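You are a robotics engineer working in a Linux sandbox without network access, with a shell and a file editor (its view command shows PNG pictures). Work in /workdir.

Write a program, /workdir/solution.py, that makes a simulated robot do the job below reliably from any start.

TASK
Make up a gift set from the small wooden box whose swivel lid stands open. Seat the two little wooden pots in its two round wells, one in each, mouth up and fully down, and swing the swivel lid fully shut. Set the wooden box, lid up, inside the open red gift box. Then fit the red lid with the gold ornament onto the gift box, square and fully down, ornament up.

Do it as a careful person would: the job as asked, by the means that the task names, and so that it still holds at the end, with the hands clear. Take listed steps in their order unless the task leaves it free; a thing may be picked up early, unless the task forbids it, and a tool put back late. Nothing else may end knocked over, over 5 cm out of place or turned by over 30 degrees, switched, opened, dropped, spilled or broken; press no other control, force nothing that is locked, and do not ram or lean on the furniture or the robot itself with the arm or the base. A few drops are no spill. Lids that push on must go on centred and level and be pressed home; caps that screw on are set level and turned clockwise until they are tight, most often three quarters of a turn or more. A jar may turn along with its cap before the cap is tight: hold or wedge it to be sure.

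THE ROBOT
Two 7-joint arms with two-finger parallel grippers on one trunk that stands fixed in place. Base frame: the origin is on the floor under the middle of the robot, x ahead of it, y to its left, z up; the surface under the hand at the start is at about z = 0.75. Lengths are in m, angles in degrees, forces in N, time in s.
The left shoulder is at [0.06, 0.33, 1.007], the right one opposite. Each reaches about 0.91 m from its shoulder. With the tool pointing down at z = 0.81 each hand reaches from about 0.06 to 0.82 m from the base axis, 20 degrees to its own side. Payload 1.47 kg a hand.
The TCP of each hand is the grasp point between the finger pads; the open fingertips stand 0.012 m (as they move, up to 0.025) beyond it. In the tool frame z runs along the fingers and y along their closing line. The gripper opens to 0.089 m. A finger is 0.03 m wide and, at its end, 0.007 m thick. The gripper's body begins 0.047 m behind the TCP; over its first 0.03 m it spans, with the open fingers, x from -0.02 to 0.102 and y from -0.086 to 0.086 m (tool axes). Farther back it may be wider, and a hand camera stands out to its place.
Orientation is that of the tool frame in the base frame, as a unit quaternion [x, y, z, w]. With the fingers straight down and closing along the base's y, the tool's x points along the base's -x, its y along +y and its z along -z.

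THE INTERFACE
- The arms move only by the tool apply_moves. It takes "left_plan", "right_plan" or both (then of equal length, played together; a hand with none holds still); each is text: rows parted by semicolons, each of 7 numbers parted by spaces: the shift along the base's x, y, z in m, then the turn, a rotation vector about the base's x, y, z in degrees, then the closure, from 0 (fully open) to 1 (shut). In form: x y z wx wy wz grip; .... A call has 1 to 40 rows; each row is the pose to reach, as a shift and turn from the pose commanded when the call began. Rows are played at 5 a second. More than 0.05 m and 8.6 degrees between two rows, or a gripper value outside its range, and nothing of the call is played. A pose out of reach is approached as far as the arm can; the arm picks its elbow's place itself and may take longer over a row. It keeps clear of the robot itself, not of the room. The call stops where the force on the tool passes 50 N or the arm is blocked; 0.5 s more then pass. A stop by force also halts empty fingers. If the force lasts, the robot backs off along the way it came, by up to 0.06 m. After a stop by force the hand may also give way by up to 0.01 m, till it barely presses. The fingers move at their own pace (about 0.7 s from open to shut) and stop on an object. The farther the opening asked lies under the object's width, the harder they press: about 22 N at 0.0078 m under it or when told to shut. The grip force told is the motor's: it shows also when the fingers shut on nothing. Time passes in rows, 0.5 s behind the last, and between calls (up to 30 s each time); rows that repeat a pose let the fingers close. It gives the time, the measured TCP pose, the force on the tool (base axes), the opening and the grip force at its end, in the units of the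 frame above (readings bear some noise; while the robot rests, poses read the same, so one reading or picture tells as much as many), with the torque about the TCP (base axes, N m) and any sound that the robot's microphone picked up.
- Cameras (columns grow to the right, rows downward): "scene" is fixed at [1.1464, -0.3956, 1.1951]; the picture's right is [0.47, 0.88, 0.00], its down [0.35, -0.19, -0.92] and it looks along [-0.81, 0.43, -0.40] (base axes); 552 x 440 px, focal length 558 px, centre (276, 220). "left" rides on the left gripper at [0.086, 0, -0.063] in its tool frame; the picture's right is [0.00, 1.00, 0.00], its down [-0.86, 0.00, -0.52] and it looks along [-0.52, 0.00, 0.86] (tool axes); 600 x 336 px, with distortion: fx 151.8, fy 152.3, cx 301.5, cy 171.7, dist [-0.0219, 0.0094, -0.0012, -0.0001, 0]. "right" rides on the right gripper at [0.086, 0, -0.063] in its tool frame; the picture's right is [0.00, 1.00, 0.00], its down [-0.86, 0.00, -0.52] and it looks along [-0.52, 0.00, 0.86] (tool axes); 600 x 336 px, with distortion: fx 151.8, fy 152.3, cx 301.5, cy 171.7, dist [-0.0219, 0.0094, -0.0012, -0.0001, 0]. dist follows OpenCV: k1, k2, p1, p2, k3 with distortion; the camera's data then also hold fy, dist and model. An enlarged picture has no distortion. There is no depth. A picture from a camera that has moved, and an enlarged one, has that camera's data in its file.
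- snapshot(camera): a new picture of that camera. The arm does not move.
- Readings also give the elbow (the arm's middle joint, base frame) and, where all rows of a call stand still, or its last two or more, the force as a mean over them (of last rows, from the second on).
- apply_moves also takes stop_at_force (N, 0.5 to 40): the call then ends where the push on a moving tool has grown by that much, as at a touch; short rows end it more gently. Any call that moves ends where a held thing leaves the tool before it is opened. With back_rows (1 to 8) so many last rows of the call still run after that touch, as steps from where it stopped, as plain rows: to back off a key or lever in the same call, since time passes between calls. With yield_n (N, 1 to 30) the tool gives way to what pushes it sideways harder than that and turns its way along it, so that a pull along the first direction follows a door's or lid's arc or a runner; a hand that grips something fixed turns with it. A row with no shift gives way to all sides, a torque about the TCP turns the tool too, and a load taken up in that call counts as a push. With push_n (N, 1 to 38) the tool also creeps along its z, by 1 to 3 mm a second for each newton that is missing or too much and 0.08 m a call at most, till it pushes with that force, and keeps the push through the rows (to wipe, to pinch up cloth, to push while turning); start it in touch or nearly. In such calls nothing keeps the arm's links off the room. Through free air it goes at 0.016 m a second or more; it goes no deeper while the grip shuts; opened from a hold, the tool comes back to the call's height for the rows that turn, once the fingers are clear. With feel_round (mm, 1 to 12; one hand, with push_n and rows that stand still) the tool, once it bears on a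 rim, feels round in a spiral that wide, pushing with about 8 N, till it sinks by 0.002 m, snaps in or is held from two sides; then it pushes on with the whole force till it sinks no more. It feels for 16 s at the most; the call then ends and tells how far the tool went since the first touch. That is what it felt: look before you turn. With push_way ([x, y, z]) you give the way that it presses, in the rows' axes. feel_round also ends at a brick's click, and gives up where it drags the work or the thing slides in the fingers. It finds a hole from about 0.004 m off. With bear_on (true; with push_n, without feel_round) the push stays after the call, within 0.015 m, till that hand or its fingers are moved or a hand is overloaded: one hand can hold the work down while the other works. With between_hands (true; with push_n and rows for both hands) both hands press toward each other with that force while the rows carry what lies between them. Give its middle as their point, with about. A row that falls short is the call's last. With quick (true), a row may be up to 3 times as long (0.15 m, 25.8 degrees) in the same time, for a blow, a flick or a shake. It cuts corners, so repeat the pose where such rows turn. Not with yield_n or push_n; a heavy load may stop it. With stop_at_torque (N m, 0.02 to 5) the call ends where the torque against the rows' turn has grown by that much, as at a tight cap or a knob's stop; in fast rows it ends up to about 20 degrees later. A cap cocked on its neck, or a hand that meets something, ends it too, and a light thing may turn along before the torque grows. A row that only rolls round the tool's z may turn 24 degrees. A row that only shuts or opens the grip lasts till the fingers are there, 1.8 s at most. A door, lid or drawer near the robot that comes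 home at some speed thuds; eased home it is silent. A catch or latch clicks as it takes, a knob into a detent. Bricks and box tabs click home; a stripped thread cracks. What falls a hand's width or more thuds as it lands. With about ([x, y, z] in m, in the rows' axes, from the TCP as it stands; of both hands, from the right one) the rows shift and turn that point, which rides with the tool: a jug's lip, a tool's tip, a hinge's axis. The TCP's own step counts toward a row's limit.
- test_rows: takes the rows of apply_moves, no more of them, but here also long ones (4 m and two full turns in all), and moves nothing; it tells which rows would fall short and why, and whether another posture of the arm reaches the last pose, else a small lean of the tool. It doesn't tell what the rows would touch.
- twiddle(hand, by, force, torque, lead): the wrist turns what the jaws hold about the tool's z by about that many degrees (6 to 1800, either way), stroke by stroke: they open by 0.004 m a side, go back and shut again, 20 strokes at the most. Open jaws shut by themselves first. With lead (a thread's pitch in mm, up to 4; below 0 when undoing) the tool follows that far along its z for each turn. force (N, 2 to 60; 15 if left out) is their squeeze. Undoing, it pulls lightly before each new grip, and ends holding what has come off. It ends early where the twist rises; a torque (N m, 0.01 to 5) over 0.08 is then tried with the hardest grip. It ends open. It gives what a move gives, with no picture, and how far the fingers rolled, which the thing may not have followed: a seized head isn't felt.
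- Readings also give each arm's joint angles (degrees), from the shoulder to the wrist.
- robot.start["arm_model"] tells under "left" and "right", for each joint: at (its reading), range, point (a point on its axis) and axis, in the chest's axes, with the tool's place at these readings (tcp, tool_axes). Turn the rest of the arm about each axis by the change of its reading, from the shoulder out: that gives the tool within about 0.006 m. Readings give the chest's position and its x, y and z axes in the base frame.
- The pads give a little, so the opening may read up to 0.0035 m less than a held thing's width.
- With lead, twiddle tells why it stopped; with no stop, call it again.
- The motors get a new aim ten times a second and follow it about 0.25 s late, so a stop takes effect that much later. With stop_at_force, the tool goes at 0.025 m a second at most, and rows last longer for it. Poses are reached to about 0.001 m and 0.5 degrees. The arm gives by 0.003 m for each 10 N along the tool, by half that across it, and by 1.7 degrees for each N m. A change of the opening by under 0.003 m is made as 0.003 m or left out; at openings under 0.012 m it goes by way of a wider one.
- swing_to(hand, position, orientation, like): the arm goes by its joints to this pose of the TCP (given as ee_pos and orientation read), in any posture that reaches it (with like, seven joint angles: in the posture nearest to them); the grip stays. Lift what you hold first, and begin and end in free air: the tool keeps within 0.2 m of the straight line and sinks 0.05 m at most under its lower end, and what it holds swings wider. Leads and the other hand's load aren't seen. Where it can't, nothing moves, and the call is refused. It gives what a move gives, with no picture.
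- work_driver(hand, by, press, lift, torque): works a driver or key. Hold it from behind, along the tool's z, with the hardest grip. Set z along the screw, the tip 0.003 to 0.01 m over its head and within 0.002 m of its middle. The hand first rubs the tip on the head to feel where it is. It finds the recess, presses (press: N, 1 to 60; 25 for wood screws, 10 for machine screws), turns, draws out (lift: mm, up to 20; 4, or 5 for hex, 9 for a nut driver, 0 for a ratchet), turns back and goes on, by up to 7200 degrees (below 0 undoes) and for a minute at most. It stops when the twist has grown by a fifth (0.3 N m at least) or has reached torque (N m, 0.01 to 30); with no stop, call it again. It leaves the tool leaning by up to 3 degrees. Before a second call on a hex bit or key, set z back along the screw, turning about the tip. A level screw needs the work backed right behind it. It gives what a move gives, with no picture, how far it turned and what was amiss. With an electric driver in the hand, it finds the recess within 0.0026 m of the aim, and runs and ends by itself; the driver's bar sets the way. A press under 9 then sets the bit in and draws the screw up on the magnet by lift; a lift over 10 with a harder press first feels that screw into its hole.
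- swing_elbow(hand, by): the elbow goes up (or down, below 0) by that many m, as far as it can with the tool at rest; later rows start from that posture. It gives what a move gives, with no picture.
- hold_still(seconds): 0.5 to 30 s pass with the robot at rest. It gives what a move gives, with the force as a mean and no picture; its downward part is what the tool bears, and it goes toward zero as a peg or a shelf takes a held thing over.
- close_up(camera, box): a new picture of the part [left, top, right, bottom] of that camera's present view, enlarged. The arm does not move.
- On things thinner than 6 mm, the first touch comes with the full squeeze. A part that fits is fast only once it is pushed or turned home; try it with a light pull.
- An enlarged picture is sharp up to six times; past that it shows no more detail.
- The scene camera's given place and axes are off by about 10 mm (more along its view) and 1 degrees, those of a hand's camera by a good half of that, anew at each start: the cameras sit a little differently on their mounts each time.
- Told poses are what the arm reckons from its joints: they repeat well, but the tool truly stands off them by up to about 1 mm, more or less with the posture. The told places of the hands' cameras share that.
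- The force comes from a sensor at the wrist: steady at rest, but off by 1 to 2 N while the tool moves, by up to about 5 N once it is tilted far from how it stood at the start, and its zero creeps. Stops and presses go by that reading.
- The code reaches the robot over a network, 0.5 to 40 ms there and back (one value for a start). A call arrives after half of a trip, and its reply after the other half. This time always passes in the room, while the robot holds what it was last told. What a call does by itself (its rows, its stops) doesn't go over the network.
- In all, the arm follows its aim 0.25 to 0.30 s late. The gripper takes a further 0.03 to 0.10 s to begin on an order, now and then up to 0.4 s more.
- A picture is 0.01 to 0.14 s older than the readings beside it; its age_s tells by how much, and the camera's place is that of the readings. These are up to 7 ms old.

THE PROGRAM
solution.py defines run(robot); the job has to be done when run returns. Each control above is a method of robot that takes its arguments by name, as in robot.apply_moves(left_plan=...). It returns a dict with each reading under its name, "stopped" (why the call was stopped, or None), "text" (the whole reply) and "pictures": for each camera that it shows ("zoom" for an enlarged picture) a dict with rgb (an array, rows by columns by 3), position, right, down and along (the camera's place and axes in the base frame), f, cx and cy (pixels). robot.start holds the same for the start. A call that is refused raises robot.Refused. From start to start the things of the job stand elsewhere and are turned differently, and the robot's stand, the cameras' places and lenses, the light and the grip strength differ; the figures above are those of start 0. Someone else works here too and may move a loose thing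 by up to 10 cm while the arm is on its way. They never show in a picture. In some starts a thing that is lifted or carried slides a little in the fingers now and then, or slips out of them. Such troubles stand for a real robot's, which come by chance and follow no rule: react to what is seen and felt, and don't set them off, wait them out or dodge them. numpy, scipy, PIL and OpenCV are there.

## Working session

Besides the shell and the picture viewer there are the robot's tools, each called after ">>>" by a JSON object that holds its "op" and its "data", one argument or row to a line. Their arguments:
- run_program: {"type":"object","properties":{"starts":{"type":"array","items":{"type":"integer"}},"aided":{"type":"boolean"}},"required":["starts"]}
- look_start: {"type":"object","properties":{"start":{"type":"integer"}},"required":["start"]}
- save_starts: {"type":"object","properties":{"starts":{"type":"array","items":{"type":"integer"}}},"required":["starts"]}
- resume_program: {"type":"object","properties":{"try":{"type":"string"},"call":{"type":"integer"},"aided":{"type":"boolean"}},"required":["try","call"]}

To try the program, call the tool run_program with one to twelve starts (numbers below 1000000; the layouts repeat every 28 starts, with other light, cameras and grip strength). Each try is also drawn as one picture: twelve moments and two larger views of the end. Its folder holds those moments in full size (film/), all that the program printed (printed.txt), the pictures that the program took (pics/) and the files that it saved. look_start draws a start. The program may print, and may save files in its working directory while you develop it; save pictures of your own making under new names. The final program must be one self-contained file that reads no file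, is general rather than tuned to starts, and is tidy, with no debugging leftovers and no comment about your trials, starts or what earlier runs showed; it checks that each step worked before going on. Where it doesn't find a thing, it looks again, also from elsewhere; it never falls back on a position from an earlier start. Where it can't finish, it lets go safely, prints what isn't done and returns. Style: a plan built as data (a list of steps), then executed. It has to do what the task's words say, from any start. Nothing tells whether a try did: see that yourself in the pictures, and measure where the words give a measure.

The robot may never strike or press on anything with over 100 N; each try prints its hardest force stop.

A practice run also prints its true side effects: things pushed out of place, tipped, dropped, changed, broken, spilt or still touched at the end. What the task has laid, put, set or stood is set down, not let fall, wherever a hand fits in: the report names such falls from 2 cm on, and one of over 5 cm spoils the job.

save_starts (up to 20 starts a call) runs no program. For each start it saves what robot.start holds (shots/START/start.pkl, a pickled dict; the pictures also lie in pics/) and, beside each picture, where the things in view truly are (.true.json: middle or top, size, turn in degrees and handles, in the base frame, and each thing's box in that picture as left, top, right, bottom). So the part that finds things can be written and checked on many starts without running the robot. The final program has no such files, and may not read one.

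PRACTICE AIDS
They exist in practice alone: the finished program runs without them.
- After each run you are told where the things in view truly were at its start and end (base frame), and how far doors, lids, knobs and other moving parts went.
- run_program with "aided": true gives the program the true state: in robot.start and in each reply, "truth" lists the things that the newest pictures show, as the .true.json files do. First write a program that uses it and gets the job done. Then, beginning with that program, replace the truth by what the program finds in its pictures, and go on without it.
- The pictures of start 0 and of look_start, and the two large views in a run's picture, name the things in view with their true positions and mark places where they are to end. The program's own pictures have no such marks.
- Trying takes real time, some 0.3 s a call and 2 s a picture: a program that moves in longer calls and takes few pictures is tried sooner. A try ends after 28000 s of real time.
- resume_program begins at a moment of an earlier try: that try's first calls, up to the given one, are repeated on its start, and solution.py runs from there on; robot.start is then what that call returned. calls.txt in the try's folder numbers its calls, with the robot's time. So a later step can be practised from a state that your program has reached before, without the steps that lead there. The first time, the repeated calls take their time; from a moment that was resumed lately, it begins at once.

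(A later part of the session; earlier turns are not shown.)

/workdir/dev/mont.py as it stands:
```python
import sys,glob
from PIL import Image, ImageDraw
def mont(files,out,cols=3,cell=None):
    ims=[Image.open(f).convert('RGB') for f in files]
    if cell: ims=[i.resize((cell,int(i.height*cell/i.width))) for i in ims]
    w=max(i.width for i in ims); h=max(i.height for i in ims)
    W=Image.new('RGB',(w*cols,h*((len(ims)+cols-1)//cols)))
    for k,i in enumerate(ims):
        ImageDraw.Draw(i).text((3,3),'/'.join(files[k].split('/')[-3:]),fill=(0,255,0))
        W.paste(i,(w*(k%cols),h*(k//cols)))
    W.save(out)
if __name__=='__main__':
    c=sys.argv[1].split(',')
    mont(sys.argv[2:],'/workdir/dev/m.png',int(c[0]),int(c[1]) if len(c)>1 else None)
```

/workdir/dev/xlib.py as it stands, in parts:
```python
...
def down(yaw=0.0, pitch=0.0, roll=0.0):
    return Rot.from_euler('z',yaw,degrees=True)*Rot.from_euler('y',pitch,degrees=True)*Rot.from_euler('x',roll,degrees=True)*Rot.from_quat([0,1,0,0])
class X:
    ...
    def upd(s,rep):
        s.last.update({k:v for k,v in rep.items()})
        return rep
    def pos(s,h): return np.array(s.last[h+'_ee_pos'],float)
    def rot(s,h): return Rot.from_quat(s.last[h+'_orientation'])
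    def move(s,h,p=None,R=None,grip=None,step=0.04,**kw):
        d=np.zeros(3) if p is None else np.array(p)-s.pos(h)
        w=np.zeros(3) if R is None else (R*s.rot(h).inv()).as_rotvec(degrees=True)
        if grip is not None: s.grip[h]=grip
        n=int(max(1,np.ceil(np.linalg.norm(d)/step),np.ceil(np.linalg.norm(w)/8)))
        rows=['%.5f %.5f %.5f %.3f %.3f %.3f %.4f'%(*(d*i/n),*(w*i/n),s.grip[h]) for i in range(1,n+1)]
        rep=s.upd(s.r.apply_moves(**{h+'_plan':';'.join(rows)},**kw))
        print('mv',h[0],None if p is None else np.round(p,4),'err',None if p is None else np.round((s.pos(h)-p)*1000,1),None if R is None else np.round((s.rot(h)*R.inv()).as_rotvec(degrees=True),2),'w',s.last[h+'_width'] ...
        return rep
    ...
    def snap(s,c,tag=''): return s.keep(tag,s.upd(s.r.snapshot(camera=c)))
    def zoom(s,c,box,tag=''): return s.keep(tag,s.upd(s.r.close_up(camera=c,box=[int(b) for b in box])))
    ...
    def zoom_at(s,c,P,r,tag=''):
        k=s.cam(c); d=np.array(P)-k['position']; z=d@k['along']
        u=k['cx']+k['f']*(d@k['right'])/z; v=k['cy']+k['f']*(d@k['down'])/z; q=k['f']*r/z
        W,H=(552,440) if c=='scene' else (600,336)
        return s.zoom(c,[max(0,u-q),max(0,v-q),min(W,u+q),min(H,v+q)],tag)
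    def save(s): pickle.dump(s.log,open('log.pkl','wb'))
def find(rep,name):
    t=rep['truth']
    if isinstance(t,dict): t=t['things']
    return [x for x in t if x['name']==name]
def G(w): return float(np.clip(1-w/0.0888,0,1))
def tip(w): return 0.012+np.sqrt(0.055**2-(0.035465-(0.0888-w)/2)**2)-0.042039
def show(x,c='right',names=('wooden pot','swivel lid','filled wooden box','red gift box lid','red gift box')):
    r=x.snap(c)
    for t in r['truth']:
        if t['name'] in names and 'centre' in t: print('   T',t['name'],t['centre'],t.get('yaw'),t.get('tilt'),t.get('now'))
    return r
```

>>> {"op": "resume_program", "data": {
  "try": "004_start0",
  "call": 71,
  "aided": true
}}

```text
start 0: the program ran to its end; ended at 77 s after 5 calls; force stops 0; side effects: none; picture: runs/006_start0/film.png
truly, at the start (base frame, m): wooden pot middle [0.471, -0.08, 0.758], turned 67.0 degrees; pin end well top [0.557, -0.254, 0.752], turned 66.0 degrees; wooden pot middle [0.593, -0.143, 0.758], turned 8.0 degrees; free end well top [0.575, -0.212, 0.752], turned 66.0 degrees; swivel lid middle [0.523, -0.306, 0.78], turned to 120.0 degrees (shut 0.0, open 135.0); filled wooden box middle [0.566, -0.233, 0.763], turned 66.0 degrees; red gift box top [0.62, -0.02, 0.753], turned 90.0 degrees; red gift box lid middle [0.651, 0.239, 0.777], turned 45.0 degrees; red gift box middle [0.62, -0.02, 0.77], turned 90.0 degrees; wrapped parcel middle [0.813, 0.092, 0.801], turned 89.0 degrees; wrapped parcel middle [0.81, -0.015, 0.801], turned 91.0 degrees; wrapped parcel middle [0.811, 0.09, 0.767], turned 89.0 degrees; wrapped parcel middle [0.806, -0.131, 0.834], turned 92.0 degrees; wrapped parcel middle [0.81, -0.017, 0.767], turned 90.0 degrees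; wrapped parcel middle [0.806, -0.13, 0.801], turned 92.0 degrees
truly, at the end (base frame, m): pin end well top [0.559, -0.254, 0.752], turned 64.0 degrees; free end well top [0.579, -0.213, 0.752], turned 64.0 degrees; swivel lid middle [0.569, -0.234, 0.78], turned to -0.0 degrees (shut 0.0, open 135.0); filled wooden box middle [0.569, -0.234, 0.763], turned 64.0 degrees; red gift box top [0.62, -0.02, 0.753], turned 90.0 degrees; red gift box lid middle [0.651, 0.239, 0.777], turned 45.0 degrees; red gift box middle [0.62, -0.02, 0.77], turned 90.0 degrees; wrapped parcel middle [0.81, -0.234, 0.834], turned 92.0 degrees; wrapped parcel middle [0.816, -0.337, 0.868], turned 93.0 degrees; wrapped parcel middle [0.809, -0.233, 0.801], turned 91.0 degrees; wrapped parcel middle [0.815, -0.338, 0.834], turned 93.0 degrees; wrapped parcel middle [0.806, -0.131, 0.834], turned 92.0 degrees; wrapped parcel middle [0.807, -0.233, 0.767], turned 92.0 degrees; wrapped parcel middle [0.813, -0.338, 0.801], turned 92.0 degrees; wrapped parcel middle [0.806, -0.13, 0.801], turned 92.0 degrees; wrapped parcel middle [0.811, -0.338, 0.767], turned 93.0 degrees
truly, parts that move: swivel lid turns from 0 (shut) to 135 (open) degrees: 120 at the start, -0 to 120 on the way, -0 at the end
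-0.001, 1.0, 0.0, 0.001]
left_force: [0.2, -0.1, 0.0]
left_wrist_torque: [0.01, 0.01, 0.0]
left_width: 0.0888
left_gripper_force: 0.1
left_joint angles: [14.4, -16.6, -9.0, 128.4, -2.7, 67.9, -173.1]
left_elbow: [0.0291, 0.3461, 1.303]
right_ee_pos: [0.5667, -0.2305, 0.8402]
right_orientation: [-0.442, 0.897, 0.001, 0.001]
right_force: [-0.1, 0.0, 0.0]
right_wrist_torque: [-0.01, -0.02, -0.01]
right_width: 0.0696
right_gripper_force: 0.1
right_joint angles: [127.8, -94.1, -75.8, 109.6, -89.1, 104.5, -175.4]
right_elbow: [0.28, -0.5299, 0.999]
right hand out of reach, approached as far as the arm can: row 1 (row 1: joint 7 at its end (1 is at the shoulder); short by 0.01 m and 6.0 degrees)
right joints allow a turn about the tool's z of: [350.0, 0.0]
chest position: [-0.0001, -0.0, 1.007]
chest axes: [[1.0, 0.0, 0.0], [0.0, 1.0, 0.0], [0.0, 0.0, 1.0]]
mv r [ 0.569 -0.234  0.9  ] err [0.3 0.2 0.1] [-0.11  0.34 -0.23] w 0.0696 F [-0.1, 0.1, -0.1] [-0.03, -0.02, 0.0] gf 0.1 None
clock: 74.7
left_ee_pos: [0.4495, 0.2998, 0.9996]
left_orientation: [-0.001, 1.0, 0.0, 0.001]
left_force: [-0.1, -0.2, 0.2]
left_wrist_torque: [0.01, -0.02, 0.0]
left_width: 0.0888
left_gripper_force: 0.0
left_joint angles: [14.4, -16.6, -8.9, 128.4, -2.7, 67.9, -173.1]
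left_elbow: [0.0291, 0.3461, 1.303]
right_ee_pos: [0.5693, -0.2338, 0.9001]
right_orientation: [0.002, 1.0, -0.001, -0.003]
right_force: [-0.1, 0.1, -0.1]
right_wrist_torque: [-0.03, -0.02, 0.0]
right_width: 0.0696
right_gripper_force: 0.1
right_joint angles: [129.9, -88.5, -70.7, 105.1, -83.1, 108.4, -123.4]
right_elbow: [0.2861, -0.5228, 1.0321]
right joints allow a turn about the tool's z of: [300.0, -50.0]
chest position: [-0.0001, -0.0001, 1.007]
chest axes: [[1.0, 0.0, 0.0], [0.0, 1.0, 0.0001], [0.0, -0.0001, 1.0]]
clock: 77.2
left_ee_pos: [0.4495, 0.2999, 0.9995]
left_orientation: [-0.001, 1.0, 0.0, 0.001]
left_force: [0.0, -0.1, 0.1]
left_wrist_torque: [0.01, 0.0, 0.0]
left_width: 0.0888
left_gripper_force: 0.0
left_joint angles: [14.4, -16.6, -8.9, 128.4, -2.7, 67.9, -173.1]
left_elbow: [0.0291, 0.3461, 1.303]
right_ee_pos: [0.5, -0.2503, 0.9499]
right_orientation: [0.0, 1.0, 0.0, -0.001]
right_force: [-0.2, -0.1, 0.2]
right_wrist_torque: [0.0, -0.02, 0.0]
right_width: 0.0696
right_gripper_force: 0.0
right_joint angles: [42.6, -3.7, -31.7, 123.4, -2.2, 59.8, -168.0]
right_elbow: [0.0981, -0.333, 1.302]
chest position: [-0.0001, -0.0, 1.007]
chest axes: [[1.0, 0.0001, 0.0], [-0.0001, 1.0, 0.0], [0.0, 0.0, 1.0]]
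```

```bash
cd /workdir; sed -i "s/'gf',s.last\[h+'_gripper_force'\],rep\['stopped'\])/'gf',s.last[h+'_gripper_force'],np.round(s.last[h+'_joint angles']).astype(int),str(rep['stopped'])[:20])/" dev/xlib.py; cat dev/xlib.py > solution.py; cat >> solution.py <<'E'
def run(robot):
    x=X(robot); h='right'; x.grip[h]=1
    N=('swivel lid','filled wooden box'); M=('red gift box lid','red gift box')
    try:
        b=[0.569,-0.234]; Y=-116
        x.upd(robot.swing_to(hand=h,position=b+[0.9],orientation=list(down(Y).as_quat()),like=[10,20,0,100,0,60,-54])); print(x.last['right_joint angles'])
        x.move(h,b+[0.84],down(Y),grip=G(0.07))
        for i in range(3): x.move(h,b+[0.84],down(Y))
        x.move(h,b+[0.757+tip(0.048)],down(Y),step=0.01)
        x.move(h,grip=G(0.038)); show(x,h,N)
        x.move(h,b+[0.85],down(Y),step=0.02)
        print(robot.hold_still(seconds=1)['right_force'])
        x.move(h,[0.62,-0.02,0.85],down(-90),step=0.03); show(x,h,N)
        x.zoom(h,[130,0,470,336])
        x.move(h,[0.62,-0.02,0.795],down(-90),step=0.02)
        x.move(h,[0.62,-0.02,0.775],down(-90),step=0.002,stop_at_force=3); show(x,h,N)
        x.move(h,grip=G(0.06))
        x.move(h,[0.62,-0.02,0.86],down(-90),step=0.02); show(x,h,N)
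        x.zoom(h,[130,0,470,336])
        x.upd(robot.swing_to(hand=h,position=[0.6,-0.24,0.88],orientation=list(down(90).as_quat()),like=[10,20,0,100,0,60,100])); print(x.last['right_joint angles'])
        x.move(h,[0.6,-0.22,0.80],down(90),grip=0)
        h='left'
        L=[0.651,0.239]
        x.move(h,L+[0.86],down(45),grip=G(0.045))
        print(robot.hold_still(seconds=1)['left_force'])
        x.move(h,L+[0.825],down(45))
        x.move(h,L+[0.80],down(45),step=0.002,stop_at_force=3); print(x.pos(h)[2]-tip(0.045))
        x.move(h,L+[x.pos(h)[2]+0.0025],down(45))
        x.move(h,grip=1); show(x,h,M)
        x.move(h,L+[0.88],down(45),step=0.01); show(x,h,M)
        print(robot.hold_still(seconds=1)['left_force'])
        x.zoom(h,[0,0,600,336])
        B=[0.62,-0.02]
        x.move(h,B+[0.88],down(90),step=0.02); show(x,h,M)
        x.move(h,B+[0.862],down(90),step=0.02)
        x.move(h,B+[0.862],down(90),step=0.02); show(x,h,M)
        x.zoom(h,[0,0,600,336])
        x.zoom_at('right',B+[0.79],0.1)
        x.zoom_at('scene',B+[0.79],0.12)
        x.move(h,B+[0.81],down(90),step=0.002,stop_at_force=4); show(x,h,M)
        x.zoom_at('scene',B+[0.79],0.12)
        x.move(h,B+[0.80],down(90),step=0.002,stop_at_force=15); show(x,h,M)
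        x.move(h,grip=G(0.045))
        x.move(h,B+[0.88],down(90),step=0.02); show(x,h,M)
        x.zoom_at('scene',B+[0.79],0.12)
        x.zoom_at('right',B+[0.79],0.1)
    finally:
        x.save()
E
```

```text
(no output)
```

>>> {"op": "resume_program", "data": {
  "try": "004_start0",
  "call": 71,
  "aided": true
}}

```text
start 0: the program crashed; ended at 111 s after 40 calls; force stops 0; side effects: red lid is still touched; picture: runs/007_start0/film.png
truly, at the start (base frame, m): wooden pot middle [0.471, -0.08, 0.758], turned 67.0 degrees; pin end well top [0.557, -0.254, 0.752], turned 66.0 degrees; wooden pot middle [0.593, -0.143, 0.758], turned 8.0 degrees; free end well top [0.575, -0.212, 0.752], turned 66.0 degrees; swivel lid middle [0.523, -0.306, 0.78], turned to 120.0 degrees (shut 0.0, open 135.0); filled wooden box middle [0.566, -0.233, 0.763], turned 66.0 degrees; red gift box top [0.62, -0.02, 0.753], turned 90.0 degrees; red gift box lid middle [0.651, 0.239, 0.777], turned 45.0 degrees; red gift box middle [0.62, -0.02, 0.77], turned 90.0 degrees; wrapped parcel middle [0.813, 0.092, 0.801], turned 89.0 degrees; wrapped parcel middle [0.81, -0.015, 0.801], turned 91.0 degrees; wrapped parcel middle [0.811, 0.09, 0.767], turned 89.0 degrees; wrapped parcel middle [0.806, -0.131, 0.834], turned 92.0 degrees; wrapped parcel middle [0.81, -0.017, 0.767], turned 90.0 degrees; wrapped parcel middle [0.806, -0.13, 0.801], turned 92.0 degrees
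truly, at the end (base frame, m): pin end well top [0.621, -0.042, 0.756], turned 90.0 degrees; swivel lid middle [0.621, -0.02, 0.784], turned to 0.0 degrees (shut 0.0, open 135.0); filled wooden box middle [0.621, -0.02, 0.767], turned 90.0 degrees; red gift box lid middle [0.62, -0.018, 0.82], turned 90.0 degrees; red gift box middle [0.62, -0.02, 0.77], turned 90.0 degrees; wrapped parcel middle [0.81, -0.015, 0.801], turned 91.0 degrees; wrapped parcel middle [0.809, -0.233, 0.801], turned 91.0 degrees; wrapped parcel middle [0.807, -0.233, 0.767], turned 92.0 degrees; wrapped parcel middle [0.81, -0.017, 0.767], turned 90.0 degrees; wrapped parcel middle [0.81, -0.234, 0.834], turned 92.0 degrees; wrapped parcel middle [0.806, -0.131, 0.834], turned 92.0 degrees; wrapped parcel middle [0.806, -0.13, 0.801], turned 92.0 degrees; wrapped parcel middle [0.805, -0.129, 0.767], turned 93.0 degrees; wrapped parcel middle [0.813, 0.092, 0.801], turned 89.0 degrees; wrapped parcel middle [0.811, 0.09, 0.767], turned 89.0 degrees; wrapped parcel middle [0.864, -0.02, 0.801], turned 91.0 degrees
truly, parts that move: swivel lid turns from 0 (shut) to 135 (open) degrees: 120 at the start, -0 to 120 on the way, 0 at the end
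0.21 0.09 0.03] w 0.0452 F [0.2, 0.0, -0.3] [-0.02, 0.01, -0.02] gf 0.0 [  15   31   -8   93    5   57 -129] None
[0.0, 0.0, 0.0]
mv l [0.651 0.239 0.825] err [-0.2 -0.7 -0.6] [-0.26  0.02 -0.08] w 0.0452 F [0.0, -0.3, -0.3] [0.03, 0.0, 0.0] gf 0.0 [  15   34   -7   95    5   52 -130] None
mv l [0.651 0.239 0.8  ] err [ 0.8  0.2 11.7] [-0.11 -0.04  0.03] w 0.0452 F [-0.3, -0.1, 0.9] [0.04, 0.02, 0.01] gf 0.1 [  14   35   -7   95    5   50 -130] stopped in row 10 (l
0.7884380546519107
mv l [0.651  0.239  0.8142] err [-0.7 -0.3 -1.3] [-0.26  0.02  0.03] w 0.0452 F [-0.2, -0.4, 0.1] [0.05, -0.03, 0.01] gf 0.0 [  14   34   -7   96    5   50 -130] None
mv l None err None None w 0.0236 F [-1.3, -1.2, 2.7] [0.04, -0.01, -0.01] gf 21.2 [  15   34   -7   96    5   50 -129] None
   T red gift box lid [0.651, 0.24, 0.777] 45.0 0 None
   T red gift box [0.62, -0.02, 0.77] 90.0 0 None
mv l [0.651 0.239 0.88 ] err [-0.3  0.5 -1.2] [-0.18  0.42  0.03] w 0.024 F [-0.1, -0.4, -0.7] [0.04, -0.03, 0.0] gf 15.3 [  14   30   -7   92    4   60 -129] None
   T red gift box lid [0.651, 0.241, 0.836] 45.0 0 None
   T red gift box [0.62, -0.02, 0.77] 90.0 0 None
[0.1, -0.1, -0.6]
mv l [ 0.62 -0.02  0.88] err [-0.1 -0.7  0.6] [ 0.24  0.08 -0.16] w 0.024 F [-0.1, -0.5, -1.1] [0.05, -0.01, -0.01] gf 22.3 [ 38  44 -10  69   7  68 -62] None
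   T red gift box lid [0.62, -0.019, 0.838] 90.0 1 None
   T red gift box [0.62, -0.02, 0.77] 90.0 0 None
mv l [ 0.62  -0.02   0.862] err [ 0.1  0.3 -0.4] [ 0.08  0.08 -0.16] w 0.024 F [0.0, 0.1, -1.3] [-0.04, -0.01, -0.02] gf 21.9 [ 38  44  -9  70   7  66 -62] None
mv l [ 0.62  -0.02   0.862] err [0.1 0.4 0.3] [-0.08 -0.24  0.4 ] w 0.024 F [-0.1, -0.1, -0.9] [-0.01, -0.01, -0.01] gf 21.8 [ 38  44 -10  71   7  65 -61] None
   T red gift box lid [0.62, -0.018, 0.82] 90.0 0 None
   T red gift box [0.62, -0.02, 0.77] 90.0 0 None
Traceback (most recent call last):
  File "solution.py", line 85, in run
    x.zoom_at('scene',B+[0.79],0.12)
    ~~~~~~~~~^^^^^^^^^^^^^^^^^^^^^^^
  File "solution.py", line 31, in zoom_at
    k=s.cam(c); d=np.array(P)-k['position']; z=d@k['along']
  File "solution.py", line 28, in cam
    if c=='scene': return s.r.start['pictures']['scene']
                          ~~~~~~~~~~~~~~~~~~~~~^^^^^^^^^
KeyError: 'scene'
```

```bash
cd /workdir; head -38 runs/007_start0/printed.txt | cut -c1-200;  python3 dev/mont.py 3,450 $(ls runs/007_start0/pics/*zoom.png | tail -9)
```

```text
[5.7, 13.0, 5.3, 112.1, -1.6, 54.9, -52.4]
mv r [ 0.569 -0.234  0.84 ] err [ 0.9  0.4 -0.1] [-0.02  0.26 -0.24] w 0.0696 F [-0.3, 0.2, 0.0] [-0.02, -0.05, 0.0] gf 0.0 [  6  19   5 115  -2  46 -52] None
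mv r [ 0.569 -0.234  0.84 ] err [-1.2 -0.2 -0.6] [ 0.24 -0.39 -0.24] w 0.0696 F [0.1, 0.1, 0.0] [-0.01, 0.0, 0.0] gf 0.0 [  6  18   5 116  -2  45 -52] None
mv r [ 0.569 -0.234  0.84 ] err [ 0.5 -0.3  0.2] [-0.02  0.26  0.42] w 0.0696 F [0.0, 0.0, 0.0] [-0.01, -0.01, 0.0] gf 0.0 [  6  18   5 115  -2  46 -52] None
mv r [ 0.569 -0.234  0.84 ] err [-0.3  0.2  0.2] [-0.19 -0.12 -0.15] w 0.0696 F [0.0, 0.1, 0.0] [-0.01, 0.0, 0.0] gf 0.0 [  6  18   5 116  -2  46 -51] None
mv r [ 0.569  -0.234   0.7799] err [ 0.9 -0.3  0.9] [-0.02  0.26 -0.15] w 0.0696 F [0.2, -0.2, 0.3] [0.02, 0.0, 0.0] gf 0.0 [  6  25   5 117  -3  38 -51] None
mv r None err None None w 0.048 F [-0.3, 0.3, 0.0] [-0.05, -0.02, -0.01] gf 20.7 [  6  25   5 117  -3  38 -51] None
   T swivel lid [0.57, -0.234, 0.78] None None -0.0
   T filled wooden box [0.57, -0.234, 0.763] 64.0 0 None
mv r [ 0.569 -0.234  0.85 ] err [-0.4 -0.3 -0.6] [ 0.18 -0.29  0.27] w 0.048 F [-0.1, 0.1, -0.6] [-0.02, -0.02, 0.0] gf 20.8 [  5  17   6 116  -2  47 -52] None
[0.1, 0.1, -0.4]
mv r [ 0.62 -0.02  0.85] err [0.5 0.5 0.5] [-0.    0.16 -0.4 ] w 0.048 F [0.1, 0.0, -0.6] [0.0, 0.0, 0.01] gf 20.9 [ 20  41  13  79 -10  61 -55] None
   T swivel lid [0.621, -0.019, 0.85] None None -0.0
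   T filled wooden box [0.621, -0.019, 0.834] 90.0 0 None
mv r [ 0.62  -0.02   0.795] err [-0.7  0.3 -0.4] [-0.    0.16  0.08] w 0.048 F [0.1, 0.1, -0.2] [-0.02, 0.0, 0.0] gf 21.1 [ 20  45  13  82 -11  54 -55] None
mv r [ 0.62  -0.02   0.775] err [ 0.9 -0.1 14.2] [0.16 0.   0.08] w 0.048 F [0.2, 0.2, 0.1] [0.02, -0.03, -0.01] gf 21.2 [ 20  46  12  82 -11  54 -55] stopped in row 5 (ri
   T swivel lid [0.621, -0.02, 0.784] None None -0.0
   T filled wooden box [0.621, -0.02, 0.767] 90.0 0 None
mv r None err None None w 0.0604 F [-0.1, 0.1, -0.1] [-0.01, -0.02, 0.0] gf 0.1 [ 20  46  12  82 -11  54 -55] None
mv r [ 0.62 -0.02  0.86] err [-1.1 -0.4 -0.2] [-0.16 -0.32 -0.  ] w 0.06 F [0.0, -0.2, -0.4] [0.02, -0.01, 0.0] gf 0.0 [ 19  40  13  80 -10  62 -55] None
   T swivel lid [0.621, -0.02, 0.784] None None 0.0
   T filled wooden box [0.621, -0.02, 0.767] 90.0 0 None
[13.7, 19.8, -4.7, 106.2, 1.9, 53.9, 98.4]
mv r [ 0.6  -0.22  0.8 ] err [-1.2  0.5 -0.6] [-0.16  0.32  0.32] w 0.0888 F [0.1, 0.3, -0.2] [-0.05, 0.01, 0.01] gf 0.0 [ 13  28  -2 109   1  44 101] None
mv l [0.651 0.239 0.86 ] err [0.  0.3 0.8] [0.21 0.09 0.03] w 0.0452 F [0.2, 0.0, -0.3] [-0.02, 0.01, -0.02] gf 0.0 [  15   31   -8   93    5   57 -129] None
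[0.0, 0.0, 0.0]
mv l [0.651 0.239 0.825] err [-0.2 -0.7 -0.6] [-0.26  0.02 -0.08] w 0.0452 F [0.0, -0.3, -0.3] [0.03, 0.0, 0.0] gf 0.0 [  15   34   -7   95    5   52 -130] None
mv l [0.651 0.239 0.8  ] err [ 0.8  0.2 11.7] [-0.11 -0.04  0.03] w 0.0452 F [-0.3, -0.1, 0.9] [0.04, 0.02, 0.01] gf 0.1 [  14   35   -7   95    5   50 -130] stopped in row 10 (l
0.7884380546519107
mv l [0.651  0.239  0.8142] err [-0.7 -0.3 -1.3] [-0.26  0.02  0.03] w 0.0452 F [-0.2, -0.4, 0.1] [0.05, -0.03, 0.01] gf 0.0 [  14   34   -7   96    5   50 -130] None
mv l None err None None w 0.0236 F [-1.3, -1.2, 2.7] [0.04, -0.01, -0.01] gf 21.2 [  15   34   -7   96    5   50 -129] None
   T red gift box lid [0.651, 0.24, 0.777] 45.0 0 None
   T red gift box [0.62, -0.02, 0.77] 90.0 0 None
mv l [0.651 0.239 0.88 ] err [-0.3  0.5 -1.2] [-0.18  0.42  0.03] w 0.024 F [-0.1, -0.4, -0.7] [0.04, -0.03, 0.0] gf 15.3 [  14   30   -7   92    4   60 -129] None
   T red gift box lid [0.651, 0.241, 0.836] 45.0 0 None
   T red gift box [0.62, -0.02, 0.77] 90.0 0 None
[0.1, -0.1, -0.6]
mv l [ 0.62 -0.02  0.88] err [-0.1 -0.7  0.6] [ 0.24  0.08 -0.16] w 0.024 F [-0.1, -0.5, -1.1] [0.05, -0.01, -0.01] gf 22.3 [ 38  44 -10  69   7  68 -62] None
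```

View /workdir/dev/m.png

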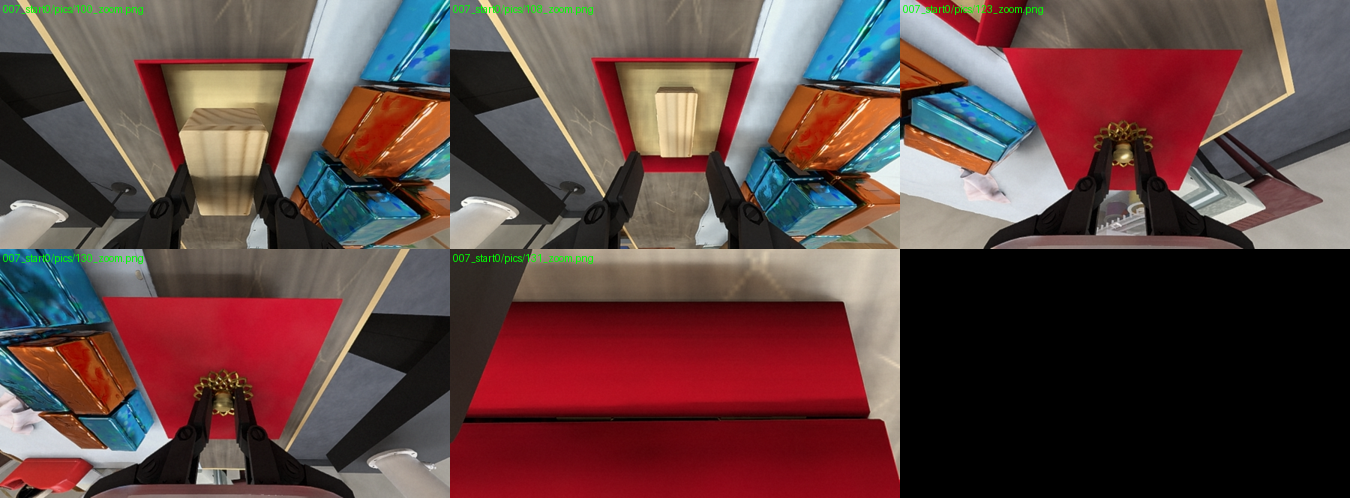

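```bash
cd /workdir; tail -3 runs/007_start0/calls.txt; cat dev/xlib.py > solution.py; cat >> solution.py <<'E'
def run(robot):
    x=X(robot); h='left'; x.grip[h]=1
    x.upd(robot.hold_still(seconds=0.5))
    M=('red gift box lid','red gift box')
    def rel(d,w=(0,0,0),n=1,**kw):
        return x.upd(robot.apply_moves(left_plan=';'.join('%.5f %.5f %.5f %.3f %.3f %.3f 1'%(*(np.array(d)*i/n),*(np.array(w)*i/n)) for i in range(1,n+1)),**kw))
    p0=x.pos(h); c=np.zeros(3)
    for d in [(0,0,0.01),(0,0,-0.01)]*2+[(0.0002,0,0)]*4+[(-0.0008,0,0)]+[(0,0,0.001),(0,0,-0.001)]*2+[(0,0,0.00002)]*2:
        rel(d); c+=d; print(d,np.round((x.pos(h)-p0-c)*1000,1),np.round((x.rot(h)*down(90).inv()).as_rotvec(degrees=True),2))
    for off in [(0,0),(0.001,0),(0.002,0),(0.003,0),(0,0.002),(0,0.003)]:
        r=x.snap(h); L=find(r,M[0])[0]; B=[b for b in find(r,M[1]) if 'centre' in b][0]
        d=np.array(B['centre'])-L['centre']+[*off,0]; d[2]=0.859-x.pos(h)[2]
        rel(d)
        print('OFF',off); show(x,h,M)
        r=rel((0,0,-0.045),n=22,stop_at_force=4); print(x.pos(h),x.last['left_force'],x.last['left_wrist_torque'],r['stopped']); show(x,h,M)
        if x.pos(h)[2]<0.845:
            r=rel((0,0,-0.03),n=15,stop_at_force=15); print(x.pos(h),x.last['left_force'],r['stopped'],[l for l in r['text'].split('\n') if 'sound' in l or 'hear' in l]); show(x,h,M)
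        x.zoom_at('right',[0.62,-0.1,0.77],0.1)
        rel((0,0,0.862-x.pos(h)[2]),n=10); print('up',x.last['left_force'])
E
```

```text
109 111.3 s snapshot
110 111.3 s close_up
111 111.3 s close_up
```

>>> {"op": "resume_program", "data": {
  "try": "007_start0",
  "call": 109,
  "aided": true
}}

```text
start 0: the program ran to its end; ended at 164 s after 62 calls; force stops 0; side effects: red lid is still touched; picture: runs/008_start0/film.png
truly, at the start (base frame, m): wooden pot middle [0.471, -0.08, 0.758], turned 67.0 degrees; pin end well top [0.557, -0.254, 0.752], turned 66.0 degrees; wooden pot middle [0.593, -0.143, 0.758], turned 8.0 degrees; free end well top [0.575, -0.212, 0.752], turned 66.0 degrees; swivel lid middle [0.523, -0.306, 0.78], turned to 120.0 degrees (shut 0.0, open 135.0); filled wooden box middle [0.566, -0.233, 0.763], turned 66.0 degrees; red gift box top [0.62, -0.02, 0.753], turned 90.0 degrees; red gift box lid middle [0.651, 0.239, 0.777], turned 45.0 degrees; red gift box middle [0.62, -0.02, 0.77], turned 90.0 degrees; wrapped parcel middle [0.813, 0.092, 0.801], turned 89.0 degrees; wrapped parcel middle [0.81, -0.015, 0.801], turned 91.0 degrees; wrapped parcel middle [0.811, 0.09, 0.767], turned 89.0 degrees; wrapped parcel middle [0.806, -0.131, 0.834], turned 92.0 degrees; wrapped parcel middle [0.81, -0.017, 0.767], turned 90.0 degrees; wrapped parcel middle [0.806, -0.13, 0.801], turned 92.0 degrees
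truly, at the end (base frame, m): pin end well top [0.622, -0.042, 0.756], turned 90.0 degrees; swivel lid middle [0.622, -0.019, 0.784], turned to 0.0 degrees (shut 0.0, open 135.0); red gift box lid middle [0.621, -0.016, 0.825], turned 90.0 degrees; red gift box middle [0.622, -0.02, 0.77], turned 90.0 degrees; wrapped parcel middle [0.81, -0.015, 0.801], turned 91.0 degrees; wrapped parcel middle [0.809, -0.233, 0.801], turned 91.0 degrees; wrapped parcel middle [0.807, -0.233, 0.767], turned 92.0 degrees; wrapped parcel middle [0.81, -0.017, 0.767], turned 90.0 degrees; wrapped parcel middle [0.81, -0.234, 0.834], turned 92.0 degrees; wrapped parcel middle [0.806, -0.131, 0.834], turned 92.0 degrees; wrapped parcel middle [0.806, -0.13, 0.801], turned 92.0 degrees; wrapped parcel middle [0.805, -0.129, 0.767], turned 93.0 degrees; wrapped parcel middle [0.813, 0.092, 0.801], turned 89.0 degrees; wrapped parcel middle [0.811, 0.09, 0.767], turned 89.0 degrees; wrapped parcel middle [0.864, -0.02, 0.801], turned 91.0 degrees; wrapped parcel middle [0.816, -0.337, 0.868], turned 93.0 degrees
truly, parts that move: swivel lid turns from 0 (shut) to 135 (open) degrees: 120 at the start, -0 to 120 on the way, 0 at the end
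 6 (left hand): the force on the tool changed by as much as was asked; the commanded pose now lies on the row's line, as far along as the tool got
   T red gift box lid [0.623, -0.02, 0.816] 90.0 1 None
   T red gift box [0.621, -0.02, 0.77] 90.0 0 None
up [0.0, -0.7, -0.8]
OFF (0.002, 0)
   T red gift box lid [0.623, -0.021, 0.822] 90.0 1 None
   T red gift box [0.621, -0.02, 0.77] 90.0 0 None
[ 0.6241 -0.0222  0.8519] [-0.6, -0.2, 0.0] [0.06, -0.02, -0.01] stopped in row 7 (left hand): the force on the tool changed by as much as was asked; the commanded pose now lies on the row's line, as far along as the tool got
   T red gift box lid [0.623, -0.021, 0.815] 90.0 1 None
   T red gift box [0.621, -0.02, 0.77] 90.0 0 None
up [0.1, -0.3, -0.9]
OFF (0.003, 0)
   T red gift box lid [0.624, -0.019, 0.822] 90.0 1 None
   T red gift box [0.621, -0.02, 0.77] 90.0 0 None
[ 0.6253 -0.0207  0.8516] [0.3, -0.1, 0.1] [0.03, 0.13, 0.0] stopped in row 7 (left hand): the force on the tool changed by as much as was asked; the commanded pose now lies on the row's line, as far along as the tool got
   T red gift box lid [0.625, -0.019, 0.815] 90.0 2 None
   T red gift box [0.621, -0.02, 0.77] 90.0 0 None
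up [-0.2, -0.4, -0.8]
OFF (0, 0.002)
   T red gift box lid [0.621, -0.019, 0.823] 90.0 1 None
   T red gift box [0.621, -0.02, 0.77] 90.0 0 None
[ 0.6221 -0.02    0.8211] [0.0, -0.8, 0.0] [0.12, -0.02, -0.01] stopped in row 21 (left hand): the force on the tool changed by as much as was asked; the commanded pose now lies on the row's line, as far along as the tool got
   T red gift box lid [0.622, -0.019, 0.784] 90.0 1 None
   T red gift box [0.621, -0.02, 0.77] 90.0 0 None
[ 0.6223 -0.0207  0.8199] [0.6, -1.2, 0.8] stopped in row 8 (left hand): the force on the tool changed by as much as was asked; the commanded pose now lies on the row's line, as far along as the tool got []
   T red gift box lid [0.622, -0.019, 0.783] 90.0 0 None
   T red gift box [0.622, -0.02, 0.77] 90.0 0 None
up [0.1, -0.6, -1.2]
OFF (0, 0.003)
   T red gift box lid [0.621, -0.016, 0.822] 90.0 0 None
   T red gift box [0.621, -0.019, 0.77] 90.0 0 None
[ 0.6224 -0.0181  0.852 ] [-0.1, -0.9, -0.8] [0.05, 0.09, -0.01] stopped in row 6 (left hand): the force on the tool changed by as much as was asked; the commanded pose now lies on the row's line, as far along as the tool got
   T red gift box lid [0.622, -0.017, 0.815] 90.0 1 None
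   T red gift box [0.622, -0.02, 0.77] 90.0 0 None
up [0.2, -0.8, -0.5]
```

```bash
cd /workdir; head -48 runs/008_start0/printed.txt | cut -c1-220
```

```text
(0, 0, 0.01) [-0.1  0.1 -0.4] [-0.   -0.32  0.16]
(0, 0, -0.01) [-0.7  0.3  0.7] [-0.   -0.32  0.16]
(0, 0, 0.01) [-0.4  0.3 -1.4] [-0.   -0.16  0.16]
(0, 0, -0.01) [-0.3  0.1  0.2] [-0.   -0.32  0.16]
(0.0002, 0, 0) [-0.6  0.1  0. ] [-0.   -0.32  0.16]
(0.0002, 0, 0) [-0.7  0.1  0. ] [-0.   -0.32  0.16]
(0.0002, 0, 0) [-0.9  0.1  0. ] [-0.   -0.32  0.16]
(0.0002, 0, 0) [-0.4  1.2 -0.2] [-0.   -0.32  0.16]
(-0.0008, 0, 0) [ 0.3  1.  -0.1] [-0.   -0.32  0.16]
(0, 0, 0.001) [-0.3  0.   0.1] [-0.   -0.32  0.16]
(0, 0, -0.001) [-0.1  0.5 -0.2] [-0.   -0.32  0.16]
(0, 0, 0.001) [-0.3  0.3 -0.1] [-0.   -0.32  0.16]
(0, 0, -0.001) [-0.2  0.2 -0.4] [-0.   -0.32  0.16]
(0, 0, 2e-05) [-0.2  0.2 -0.3] [-0.   -0.32  0.16]
(0, 0, 2e-05) [-0.2  0.2 -0.3] [-0.   -0.32  0.16]
OFF (0, 0)
   T red gift box lid [0.62, -0.019, 0.822] 90.0 0 None
   T red gift box [0.62, -0.02, 0.77] 90.0 0 None
[ 0.621  -0.0206  0.8201] [0.5, 0.0, 0.7] [-0.03, 0.12, 0.02] stopped in row 22 (left hand): the force on the tool changed by as much as was asked; the commanded pose now lies on the row's line, as far along as the tool 
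   T red gift box lid [0.621, -0.019, 0.783] 90.0 0 None
   T red gift box [0.62, -0.02, 0.77] 90.0 0 None
[ 0.6217 -0.021   0.8199] [-0.8, -0.1, 0.9] stopped in row 7 (left hand): the force on the tool changed by as much as was asked; the commanded pose now lies on the row's line, as far along as the tool got []
   T red gift box lid [0.621, -0.02, 0.783] 90.0 0 None
   T red gift box [0.621, -0.02, 0.77] 90.0 0 None
up [-0.1, -0.4, -0.6]
OFF (0.001, 0)
   T red gift box lid [0.623, -0.02, 0.822] 90.0 0 None
   T red gift box [0.621, -0.02, 0.77] 90.0 0 None
[ 0.6236 -0.0219  0.8522] [0.5, -0.1, 1.2] [-0.02, 0.12, 0.04] stopped in row 6 (left hand): the force on the tool changed by as much as was asked; the commanded pose now lies on the row's line, as far along as the tool 
   T red gift box lid [0.623, -0.02, 0.816] 90.0 1 None
   T red gift box [0.621, -0.02, 0.77] 90.0 0 None
up [0.0, -0.7, -0.8]
OFF (0.002, 0)
   T red gift box lid [0.623, -0.021, 0.822] 90.0 1 None
   T red gift box [0.621, -0.02, 0.77] 90.0 0 None
[ 0.6241 -0.0222  0.8519] [-0.6, -0.2, 0.0] [0.06, -0.02, -0.01] stopped in row 7 (left hand): the force on the tool changed by as much as was asked; the commanded pose now lies on the row's line, as far along as the too
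   T red gift box lid [0.623, -0.021, 0.815] 90.0 1 None
   T red gift box [0.621, -0.02, 0.77] 90.0 0 None
up [0.1, -0.3, -0.9]
OFF (0.003, 0)
   T red gift box lid [0.624, -0.019, 0.822] 90.0 1 None
   T red gift box [0.621, -0.02, 0.77] 90.0 0 None
[ 0.6253 -0.0207  0.8516] [0.3, -0.1, 0.1] [0.03, 0.13, 0.0] stopped in row 7 (left hand): the force on the tool changed by as much as was asked; the commanded pose now lies on the row's line, as far along as the tool go
   T red gift box lid [0.625, -0.019, 0.815] 90.0 2 None
   T red gift box [0.621, -0.02, 0.77] 90.0 0 None
up [-0.2, -0.4, -0.8]
OFF (0, 0.002)
   T red gift box lid [0.621, -0.019, 0.823] 90.0 1 None
```

```bash
cd /workdir; cat dev/xlib.py > solution.py; cat >> solution.py <<'E'
def run(robot):
    x=X(robot); h='left'; x.grip[h]=1
    x.upd(robot.hold_still(seconds=0.5))
    M=('red gift box lid','red gift box')
    def rel(d,w=(0,0,0),n=1,**kw):
        return x.upd(robot.apply_moves(left_plan=';'.join('%.5f %.5f %.5f %.3f %.3f %.3f 1'%(*(np.array(d)*i/n),*(np.array(w)*i/n)) for i in range(1,n+1)),**kw))
    def st(tag):
        r=x.snap(h); L=find(r,M[0])[0]; B=[b for b in find(r,M[1]) if 'centre' in b][0]
        print(' ',tag,L['centre'],L['yaw'],L['tilt'],B['centre'],B['yaw'],x.pos(h),x.last['left_force'],x.last['left_wrist_torque'])
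        return L,B
    for mode,off,yw in [('c',(0.002,0.002),0.8),('c',(-0.002,-0.002),-1),('c',(0.002,-0.002),1),('c',(0,0),0),('f',(0.0025,0),0),('f',(-0.002,0.002),0),('f',(0.002,0.002),1.0)]:
        L,B=st('begin')
        d=np.array(B['centre'])-L['centre']+[*off,0]; d[2]=0.827-L['centre'][2]
        rel(d,(0,0,yw+B['yaw']-L['yaw']))
        print('OFF',mode,off,yw); st('above')
        if mode=='f':
            r=rel((0,0,-0.02),n=10,stop_at_force=3); st('touch')
            r=rel((0,0,0),n=3,push_n=8,feel_round=5); print([l for l in r['text'].split('\n') if not l.startswith(('left_','right_','chest'))]); st('felt')
        else:
            u=np.array([1,1,0])/2**.5; ax=np.cross([0,0,1],u)*3.0; ab=[0,0,-0.063]
            rel(np.array([0.003,0.003,0]),ax,n=2,about=ab)
            r=rel((0,0,-0.0085),n=4,stop_at_force=3); st('low %s'%str(r['stopped'])[:10])
            r=rel((-0.0065,-0.0065,0),n=6); st('drag')
            r=rel((0.001,0.001,0),n=1)
            r=rel((0,0,-0.006),-ax,n=6,about=ab,stop_at_force=3); st('level %s'%str(r['stopped'])[:10])
            r=rel((0,0,-0.04),n=20,stop_at_force=4); st('down')
        rel((0,0,0.866-x.pos(h)[2]),n=10)
E
```

```text
(no output)
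```

>>> {"op": "resume_program", "data": {
  "try": "007_start0",
  "call": 109,
  "aided": true
}}

```text
start 0: the program ran to its end; ended at 197 s after 81 calls; force stops 0; side effects: red box was pushed out of place; red lid is still touched; picture: runs/009_start0/film.png
truly, at the start (base frame, m): wooden pot middle [0.471, -0.08, 0.758], turned 67.0 degrees; pin end well top [0.557, -0.254, 0.752], turned 66.0 degrees; wooden pot middle [0.593, -0.143, 0.758], turned 8.0 degrees; free end well top [0.575, -0.212, 0.752], turned 66.0 degrees; swivel lid middle [0.523, -0.306, 0.78], turned to 120.0 degrees (shut 0.0, open 135.0); filled wooden box middle [0.566, -0.233, 0.763], turned 66.0 degrees; red gift box top [0.62, -0.02, 0.753], turned 90.0 degrees; red gift box lid middle [0.651, 0.239, 0.777], turned 45.0 degrees; red gift box middle [0.62, -0.02, 0.77], turned 90.0 degrees; wrapped parcel middle [0.813, 0.092, 0.801], turned 89.0 degrees; wrapped parcel middle [0.81, -0.015, 0.801], turned 91.0 degrees; wrapped parcel middle [0.811, 0.09, 0.767], turned 89.0 degrees; wrapped parcel middle [0.806, -0.131, 0.834], turned 92.0 degrees; wrapped parcel middle [0.81, -0.017, 0.767], turned 90.0 degrees; wrapped parcel middle [0.806, -0.13, 0.801], turned 92.0 degrees
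truly, at the end (base frame, m): pin end well top [0.61, -0.058, 0.79], turned 91.0 degrees; free end well top [0.609, -0.012, 0.789], turned 91.0 degrees; red gift box top [0.608, -0.035, 0.786], turned 91.0 degrees; red gift box lid middle [0.608, -0.032, 0.831], turned 91.0 degrees; red gift box middle [0.608, -0.035, 0.803], turned 91.0 degrees; wrapped parcel middle [0.809, -0.233, 0.801], turned 91.0 degrees; wrapped parcel middle [0.807, -0.233, 0.767], turned 92.0 degrees; wrapped parcel middle [0.81, -0.234, 0.834], turned 92.0 degrees; wrapped parcel middle [0.81, -0.015, 0.801], turned 91.0 degrees; wrapped parcel middle [0.806, -0.13, 0.801], turned 92.0 degrees; wrapped parcel middle [0.806, -0.131, 0.834], turned 92.0 degrees; wrapped parcel middle [0.81, -0.017, 0.767], turned 90.0 degrees; wrapped parcel middle [0.805, -0.129, 0.767], turned 93.0 degrees; wrapped parcel middle [0.813, 0.092, 0.801], turned 89.0 degrees; wrapped parcel middle [0.816, -0.337, 0.868], turned 93.0 degrees; wrapped parcel middle [0.811, 0.09, 0.767], turned 89.0 degrees
truly, parts that move: swivel lid turns from 0 (shut) to 135 (open) degrees: 120 at the start, 0 to 120 on the way, 0.1 at the end
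0.8202] [0.4, -0.4, 0.4] [0.02, -0.01, 0.01]
  begin [0.612, -0.031, 0.829] 91.0 0 [0.611, -0.031, 0.77] 91.0 [ 0.6122 -0.0326  0.8661] [-0.1, -0.6, -1.1] [0.07, -0.03, 0.01]
OFF f (0.0025, 0) 0
  above [0.613, -0.032, 0.827] 91.0 0 [0.611, -0.031, 0.77] 91.0 [ 0.6132 -0.0331  0.8638] [0.3, -1.0, -0.6] [0.11, 0.03, 0.01]
  touch [0.612, -0.031, 0.816] 91.0 1 [0.611, -0.031, 0.77] 91.0 [ 0.6127 -0.0326  0.8528] [0.5, -0.8, -0.7] [0.1, 0.05, 0.0]
['clock: 177.2', "left joints allow a turn about the tool's z of: [130.0, -250.0]", 'the left tool went since the first touch: [-0.0011, -0.0001, -0.0222]', 'stopped in row 3 (left hand): it sank and bears again, or is held from two sides; the commanded pose is now the measured one']
  felt [0.609, -0.032, 0.792] 91.0 7 [0.607, -0.032, 0.77] 91.0 [ 0.6132 -0.0329  0.8289] [0.0, -0.4, 0.6] [0.01, -0.05, -0.06]
  begin [0.61, -0.032, 0.829] 91.0 7 [0.606, -0.031, 0.77] 91.0 [ 0.6139 -0.0331  0.866 ] [-0.2, -0.6, -1.2] [0.08, -0.04, 0.0]
OFF f (-0.002, 0.002) 0
  above [0.603, -0.029, 0.827] 91.0 7 [0.606, -0.031, 0.77] 91.0 [ 0.6072 -0.03    0.8637] [0.0, -0.9, -0.7] [0.12, -0.01, -0.01]
  touch [0.603, -0.029, 0.826] 91.0 7 [0.606, -0.031, 0.77] 91.0 [ 0.6075 -0.0302  0.8632] [-0.2, -0.5, 0.3] [0.09, -0.05, 0.0]
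['clock: 185.2', "left joints allow a turn about the tool's z of: [130.0, -250.0]", 'the left tool went since the first touch: [-0.0037, -0.0011, -0.0072]', 'stopped in row 3 (left hand): it sank and bears again, or is held from two sides; the commanded pose is now the measured one']
  felt [0.603, -0.03, 0.816] 92.0 1 [0.607, -0.03, 0.77] 91.0 [ 0.6033 -0.0317  0.8532] [0.0, -1.2, 0.0] [0.11, -0.11, -0.02]
  begin [0.604, -0.03, 0.829] 92.0 1 [0.606, -0.03, 0.77] 91.0 [ 0.6041 -0.0315  0.866 ] [0.0, -0.7, -1.4] [0.09, 0.0, -0.01]
OFF f (0.002, 0.002) 1.0
  above [0.607, -0.028, 0.827] 92.0 1 [0.606, -0.03, 0.77] 91.0 [ 0.6075 -0.0298  0.864 ] [0.1, -0.7, -1.3] [0.08, 0.0, 0.0]
  touch [0.607, -0.028, 0.818] 92.0 1 [0.606, -0.03, 0.77] 91.0 [ 0.6073 -0.0298  0.8549] [-0.1, -0.6, -0.7] [0.06, -0.01, 0.01]
['clock: 194.5', "left joints allow a turn about the tool's z of: [140.0, -260.0]", 'the left tool went since the first touch: [-0.001, 0.0005, -0.0168]', 'stopped in row 3 (left hand): it sank and bears again, or is held from two sides; the commanded pose is now the measured one']
  felt [0.607, -0.032, 0.799] 91.0 7 [0.607, -0.035, 0.772] 91.0 [ 0.6074 -0.0295  0.8362] [-0.1, -1.1, -2.5] [0.14, -0.05, 0.0]
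```

```bash
cd /workdir; head -28 runs/009_start0/printed.txt | cut -c1-220
```

```text
  begin [0.62, -0.019, 0.827] 90.0 0 [0.62, -0.02, 0.77] 90.0 [ 0.6199 -0.0204  0.8637] [-0.3, -0.5, -1.3] [0.05, -0.04, 0.0]
OFF c (0.002, 0.002) 0.8
  above [0.622, -0.018, 0.827] 91.0 0 [0.62, -0.02, 0.77] 90.0 [ 0.6221 -0.0188  0.8638] [0.1, -0.1, -1.2] [-0.01, 0.01, 0.0]
  low None [0.626, -0.014, 0.818] 91.0 3 [0.62, -0.02, 0.77] 90.0 [ 0.6272 -0.0141  0.8553] [-0.4, -0.4, -1.0] [0.04, -0.07, -0.01]
  drag [0.619, -0.02, 0.818] 91.0 3 [0.618, -0.02, 0.77] 91.0 [ 0.6206 -0.0199  0.8552] [0.6, -0.3, -1.1] [0.01, 0.03, -0.02]
  level None [0.619, -0.02, 0.812] 91.0 0 [0.619, -0.02, 0.77] 91.0 [ 0.6196 -0.0217  0.8487] [-0.1, -0.2, -1.0] [0.03, -0.02, 0.01]
  down [0.619, -0.02, 0.783] 91.0 0 [0.619, -0.02, 0.77] 91.0 [ 0.619  -0.0216  0.8201] [-0.2, -0.4, 0.6] [0.09, 0.0, 0.0]
  begin [0.619, -0.02, 0.829] 91.0 0 [0.619, -0.02, 0.77] 91.0 [ 0.6189 -0.0215  0.8664] [0.0, -0.6, -1.1] [0.07, -0.02, 0.01]
OFF c (-0.002, -0.002) -1
  above [0.618, -0.022, 0.827] 90.0 0 [0.619, -0.02, 0.77] 91.0 [ 0.618  -0.0235  0.8636] [0.0, -0.2, -0.8] [0.02, -0.01, 0.0]
  low None [0.621, -0.018, 0.818] 90.0 3 [0.619, -0.02, 0.77] 91.0 [ 0.6223 -0.0182  0.8553] [0.0, -0.4, -1.0] [0.04, -0.02, 0.01]
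  drag [0.614, -0.025, 0.819] 90.0 3 [0.614, -0.025, 0.77] 90.0 [ 0.6159 -0.0249  0.8558] [0.6, -0.2, -0.8] [0.09, 0.04, 0.01]
  level None [0.615, -0.024, 0.813] 90.0 0 [0.614, -0.024, 0.77] 90.0 [ 0.615  -0.0259  0.85  ] [0.2, 0.1, -1.0] [-0.02, 0.04, 0.01]
  down [0.615, -0.025, 0.783] 90.0 0 [0.614, -0.024, 0.77] 90.0 [ 0.6153 -0.0262  0.8202] [-0.1, -0.3, 0.6] [0.05, -0.07, 0.03]
  begin [0.615, -0.024, 0.829] 90.0 0 [0.614, -0.024, 0.77] 90.0 [ 0.6151 -0.0258  0.8658] [0.1, -0.7, -1.1] [0.08, 0.01, -0.01]
OFF c (0.002, -0.002) 1
  above [0.616, -0.026, 0.827] 91.0 0 [0.614, -0.024, 0.77] 90.0 [ 0.6165 -0.0277  0.8635] [0.0, -0.5, -1.1] [0.06, 0.0, 0.0]
  low None [0.619, -0.022, 0.818] 91.0 3 [0.614, -0.024, 0.77] 90.0 [ 0.621  -0.0222  0.8554] [-0.3, -0.2, -0.9] [-0.01, -0.06, 0.01]
  drag [0.613, -0.029, 0.817] 91.0 2 [0.613, -0.028, 0.77] 91.0 [ 0.6145 -0.0287  0.8543] [0.7, -0.2, -0.9] [0.03, 0.05, -0.02]
  level None [0.613, -0.029, 0.812] 91.0 1 [0.613, -0.028, 0.77] 91.0 [ 0.6131 -0.0307  0.8489] [0.2, -0.6, -0.8] [0.07, 0.02, 0.0]
  down [0.613, -0.029, 0.783] 91.0 0 [0.613, -0.028, 0.77] 91.0 [ 0.6136 -0.0305  0.82  ] [-0.1, -0.7, 1.0] [0.07, 0.08, 0.04]
  begin [0.612, -0.028, 0.829] 91.0 0 [0.613, -0.028, 0.77] 91.0 [ 0.6126 -0.0299  0.8658] [0.3, -0.6, -0.9] [0.07, 0.02, 0.0]
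OFF c (0, 0) 0
  above [0.613, -0.029, 0.827] 91.0 0 [0.613, -0.028, 0.77] 91.0 [ 0.6137 -0.0305  0.8642] [0.3, -0.1, -0.8] [0.0, 0.02, 0.01]
  low None [0.618, -0.025, 0.818] 91.0 3 [0.613, -0.028, 0.77] 91.0 [ 0.6198 -0.0247  0.8552] [0.0, -0.6, -0.8] [0.05, -0.02, 0.0]
  drag [0.611, -0.031, 0.818] 91.0 3 [0.611, -0.031, 0.77] 91.0 [ 0.6126 -0.0315  0.8552] [0.8, -0.5, -0.8] [0.12, 0.02, 0.0]
  level None [0.612, -0.031, 0.812] 91.0 0 [0.611, -0.031, 0.77] 91.0 [ 0.6121 -0.0322  0.8489] [0.5, -0.1, -1.5] [-0.01, 0.05, 0.0]
  down [0.612, -0.031, 0.783] 91.0 0 [0.611, -0.031, 0.77] 91.0 [ 0.6125 -0.033   0.8202] [0.4, -0.4, 0.4] [0.02, -0.01, 0.01]
```

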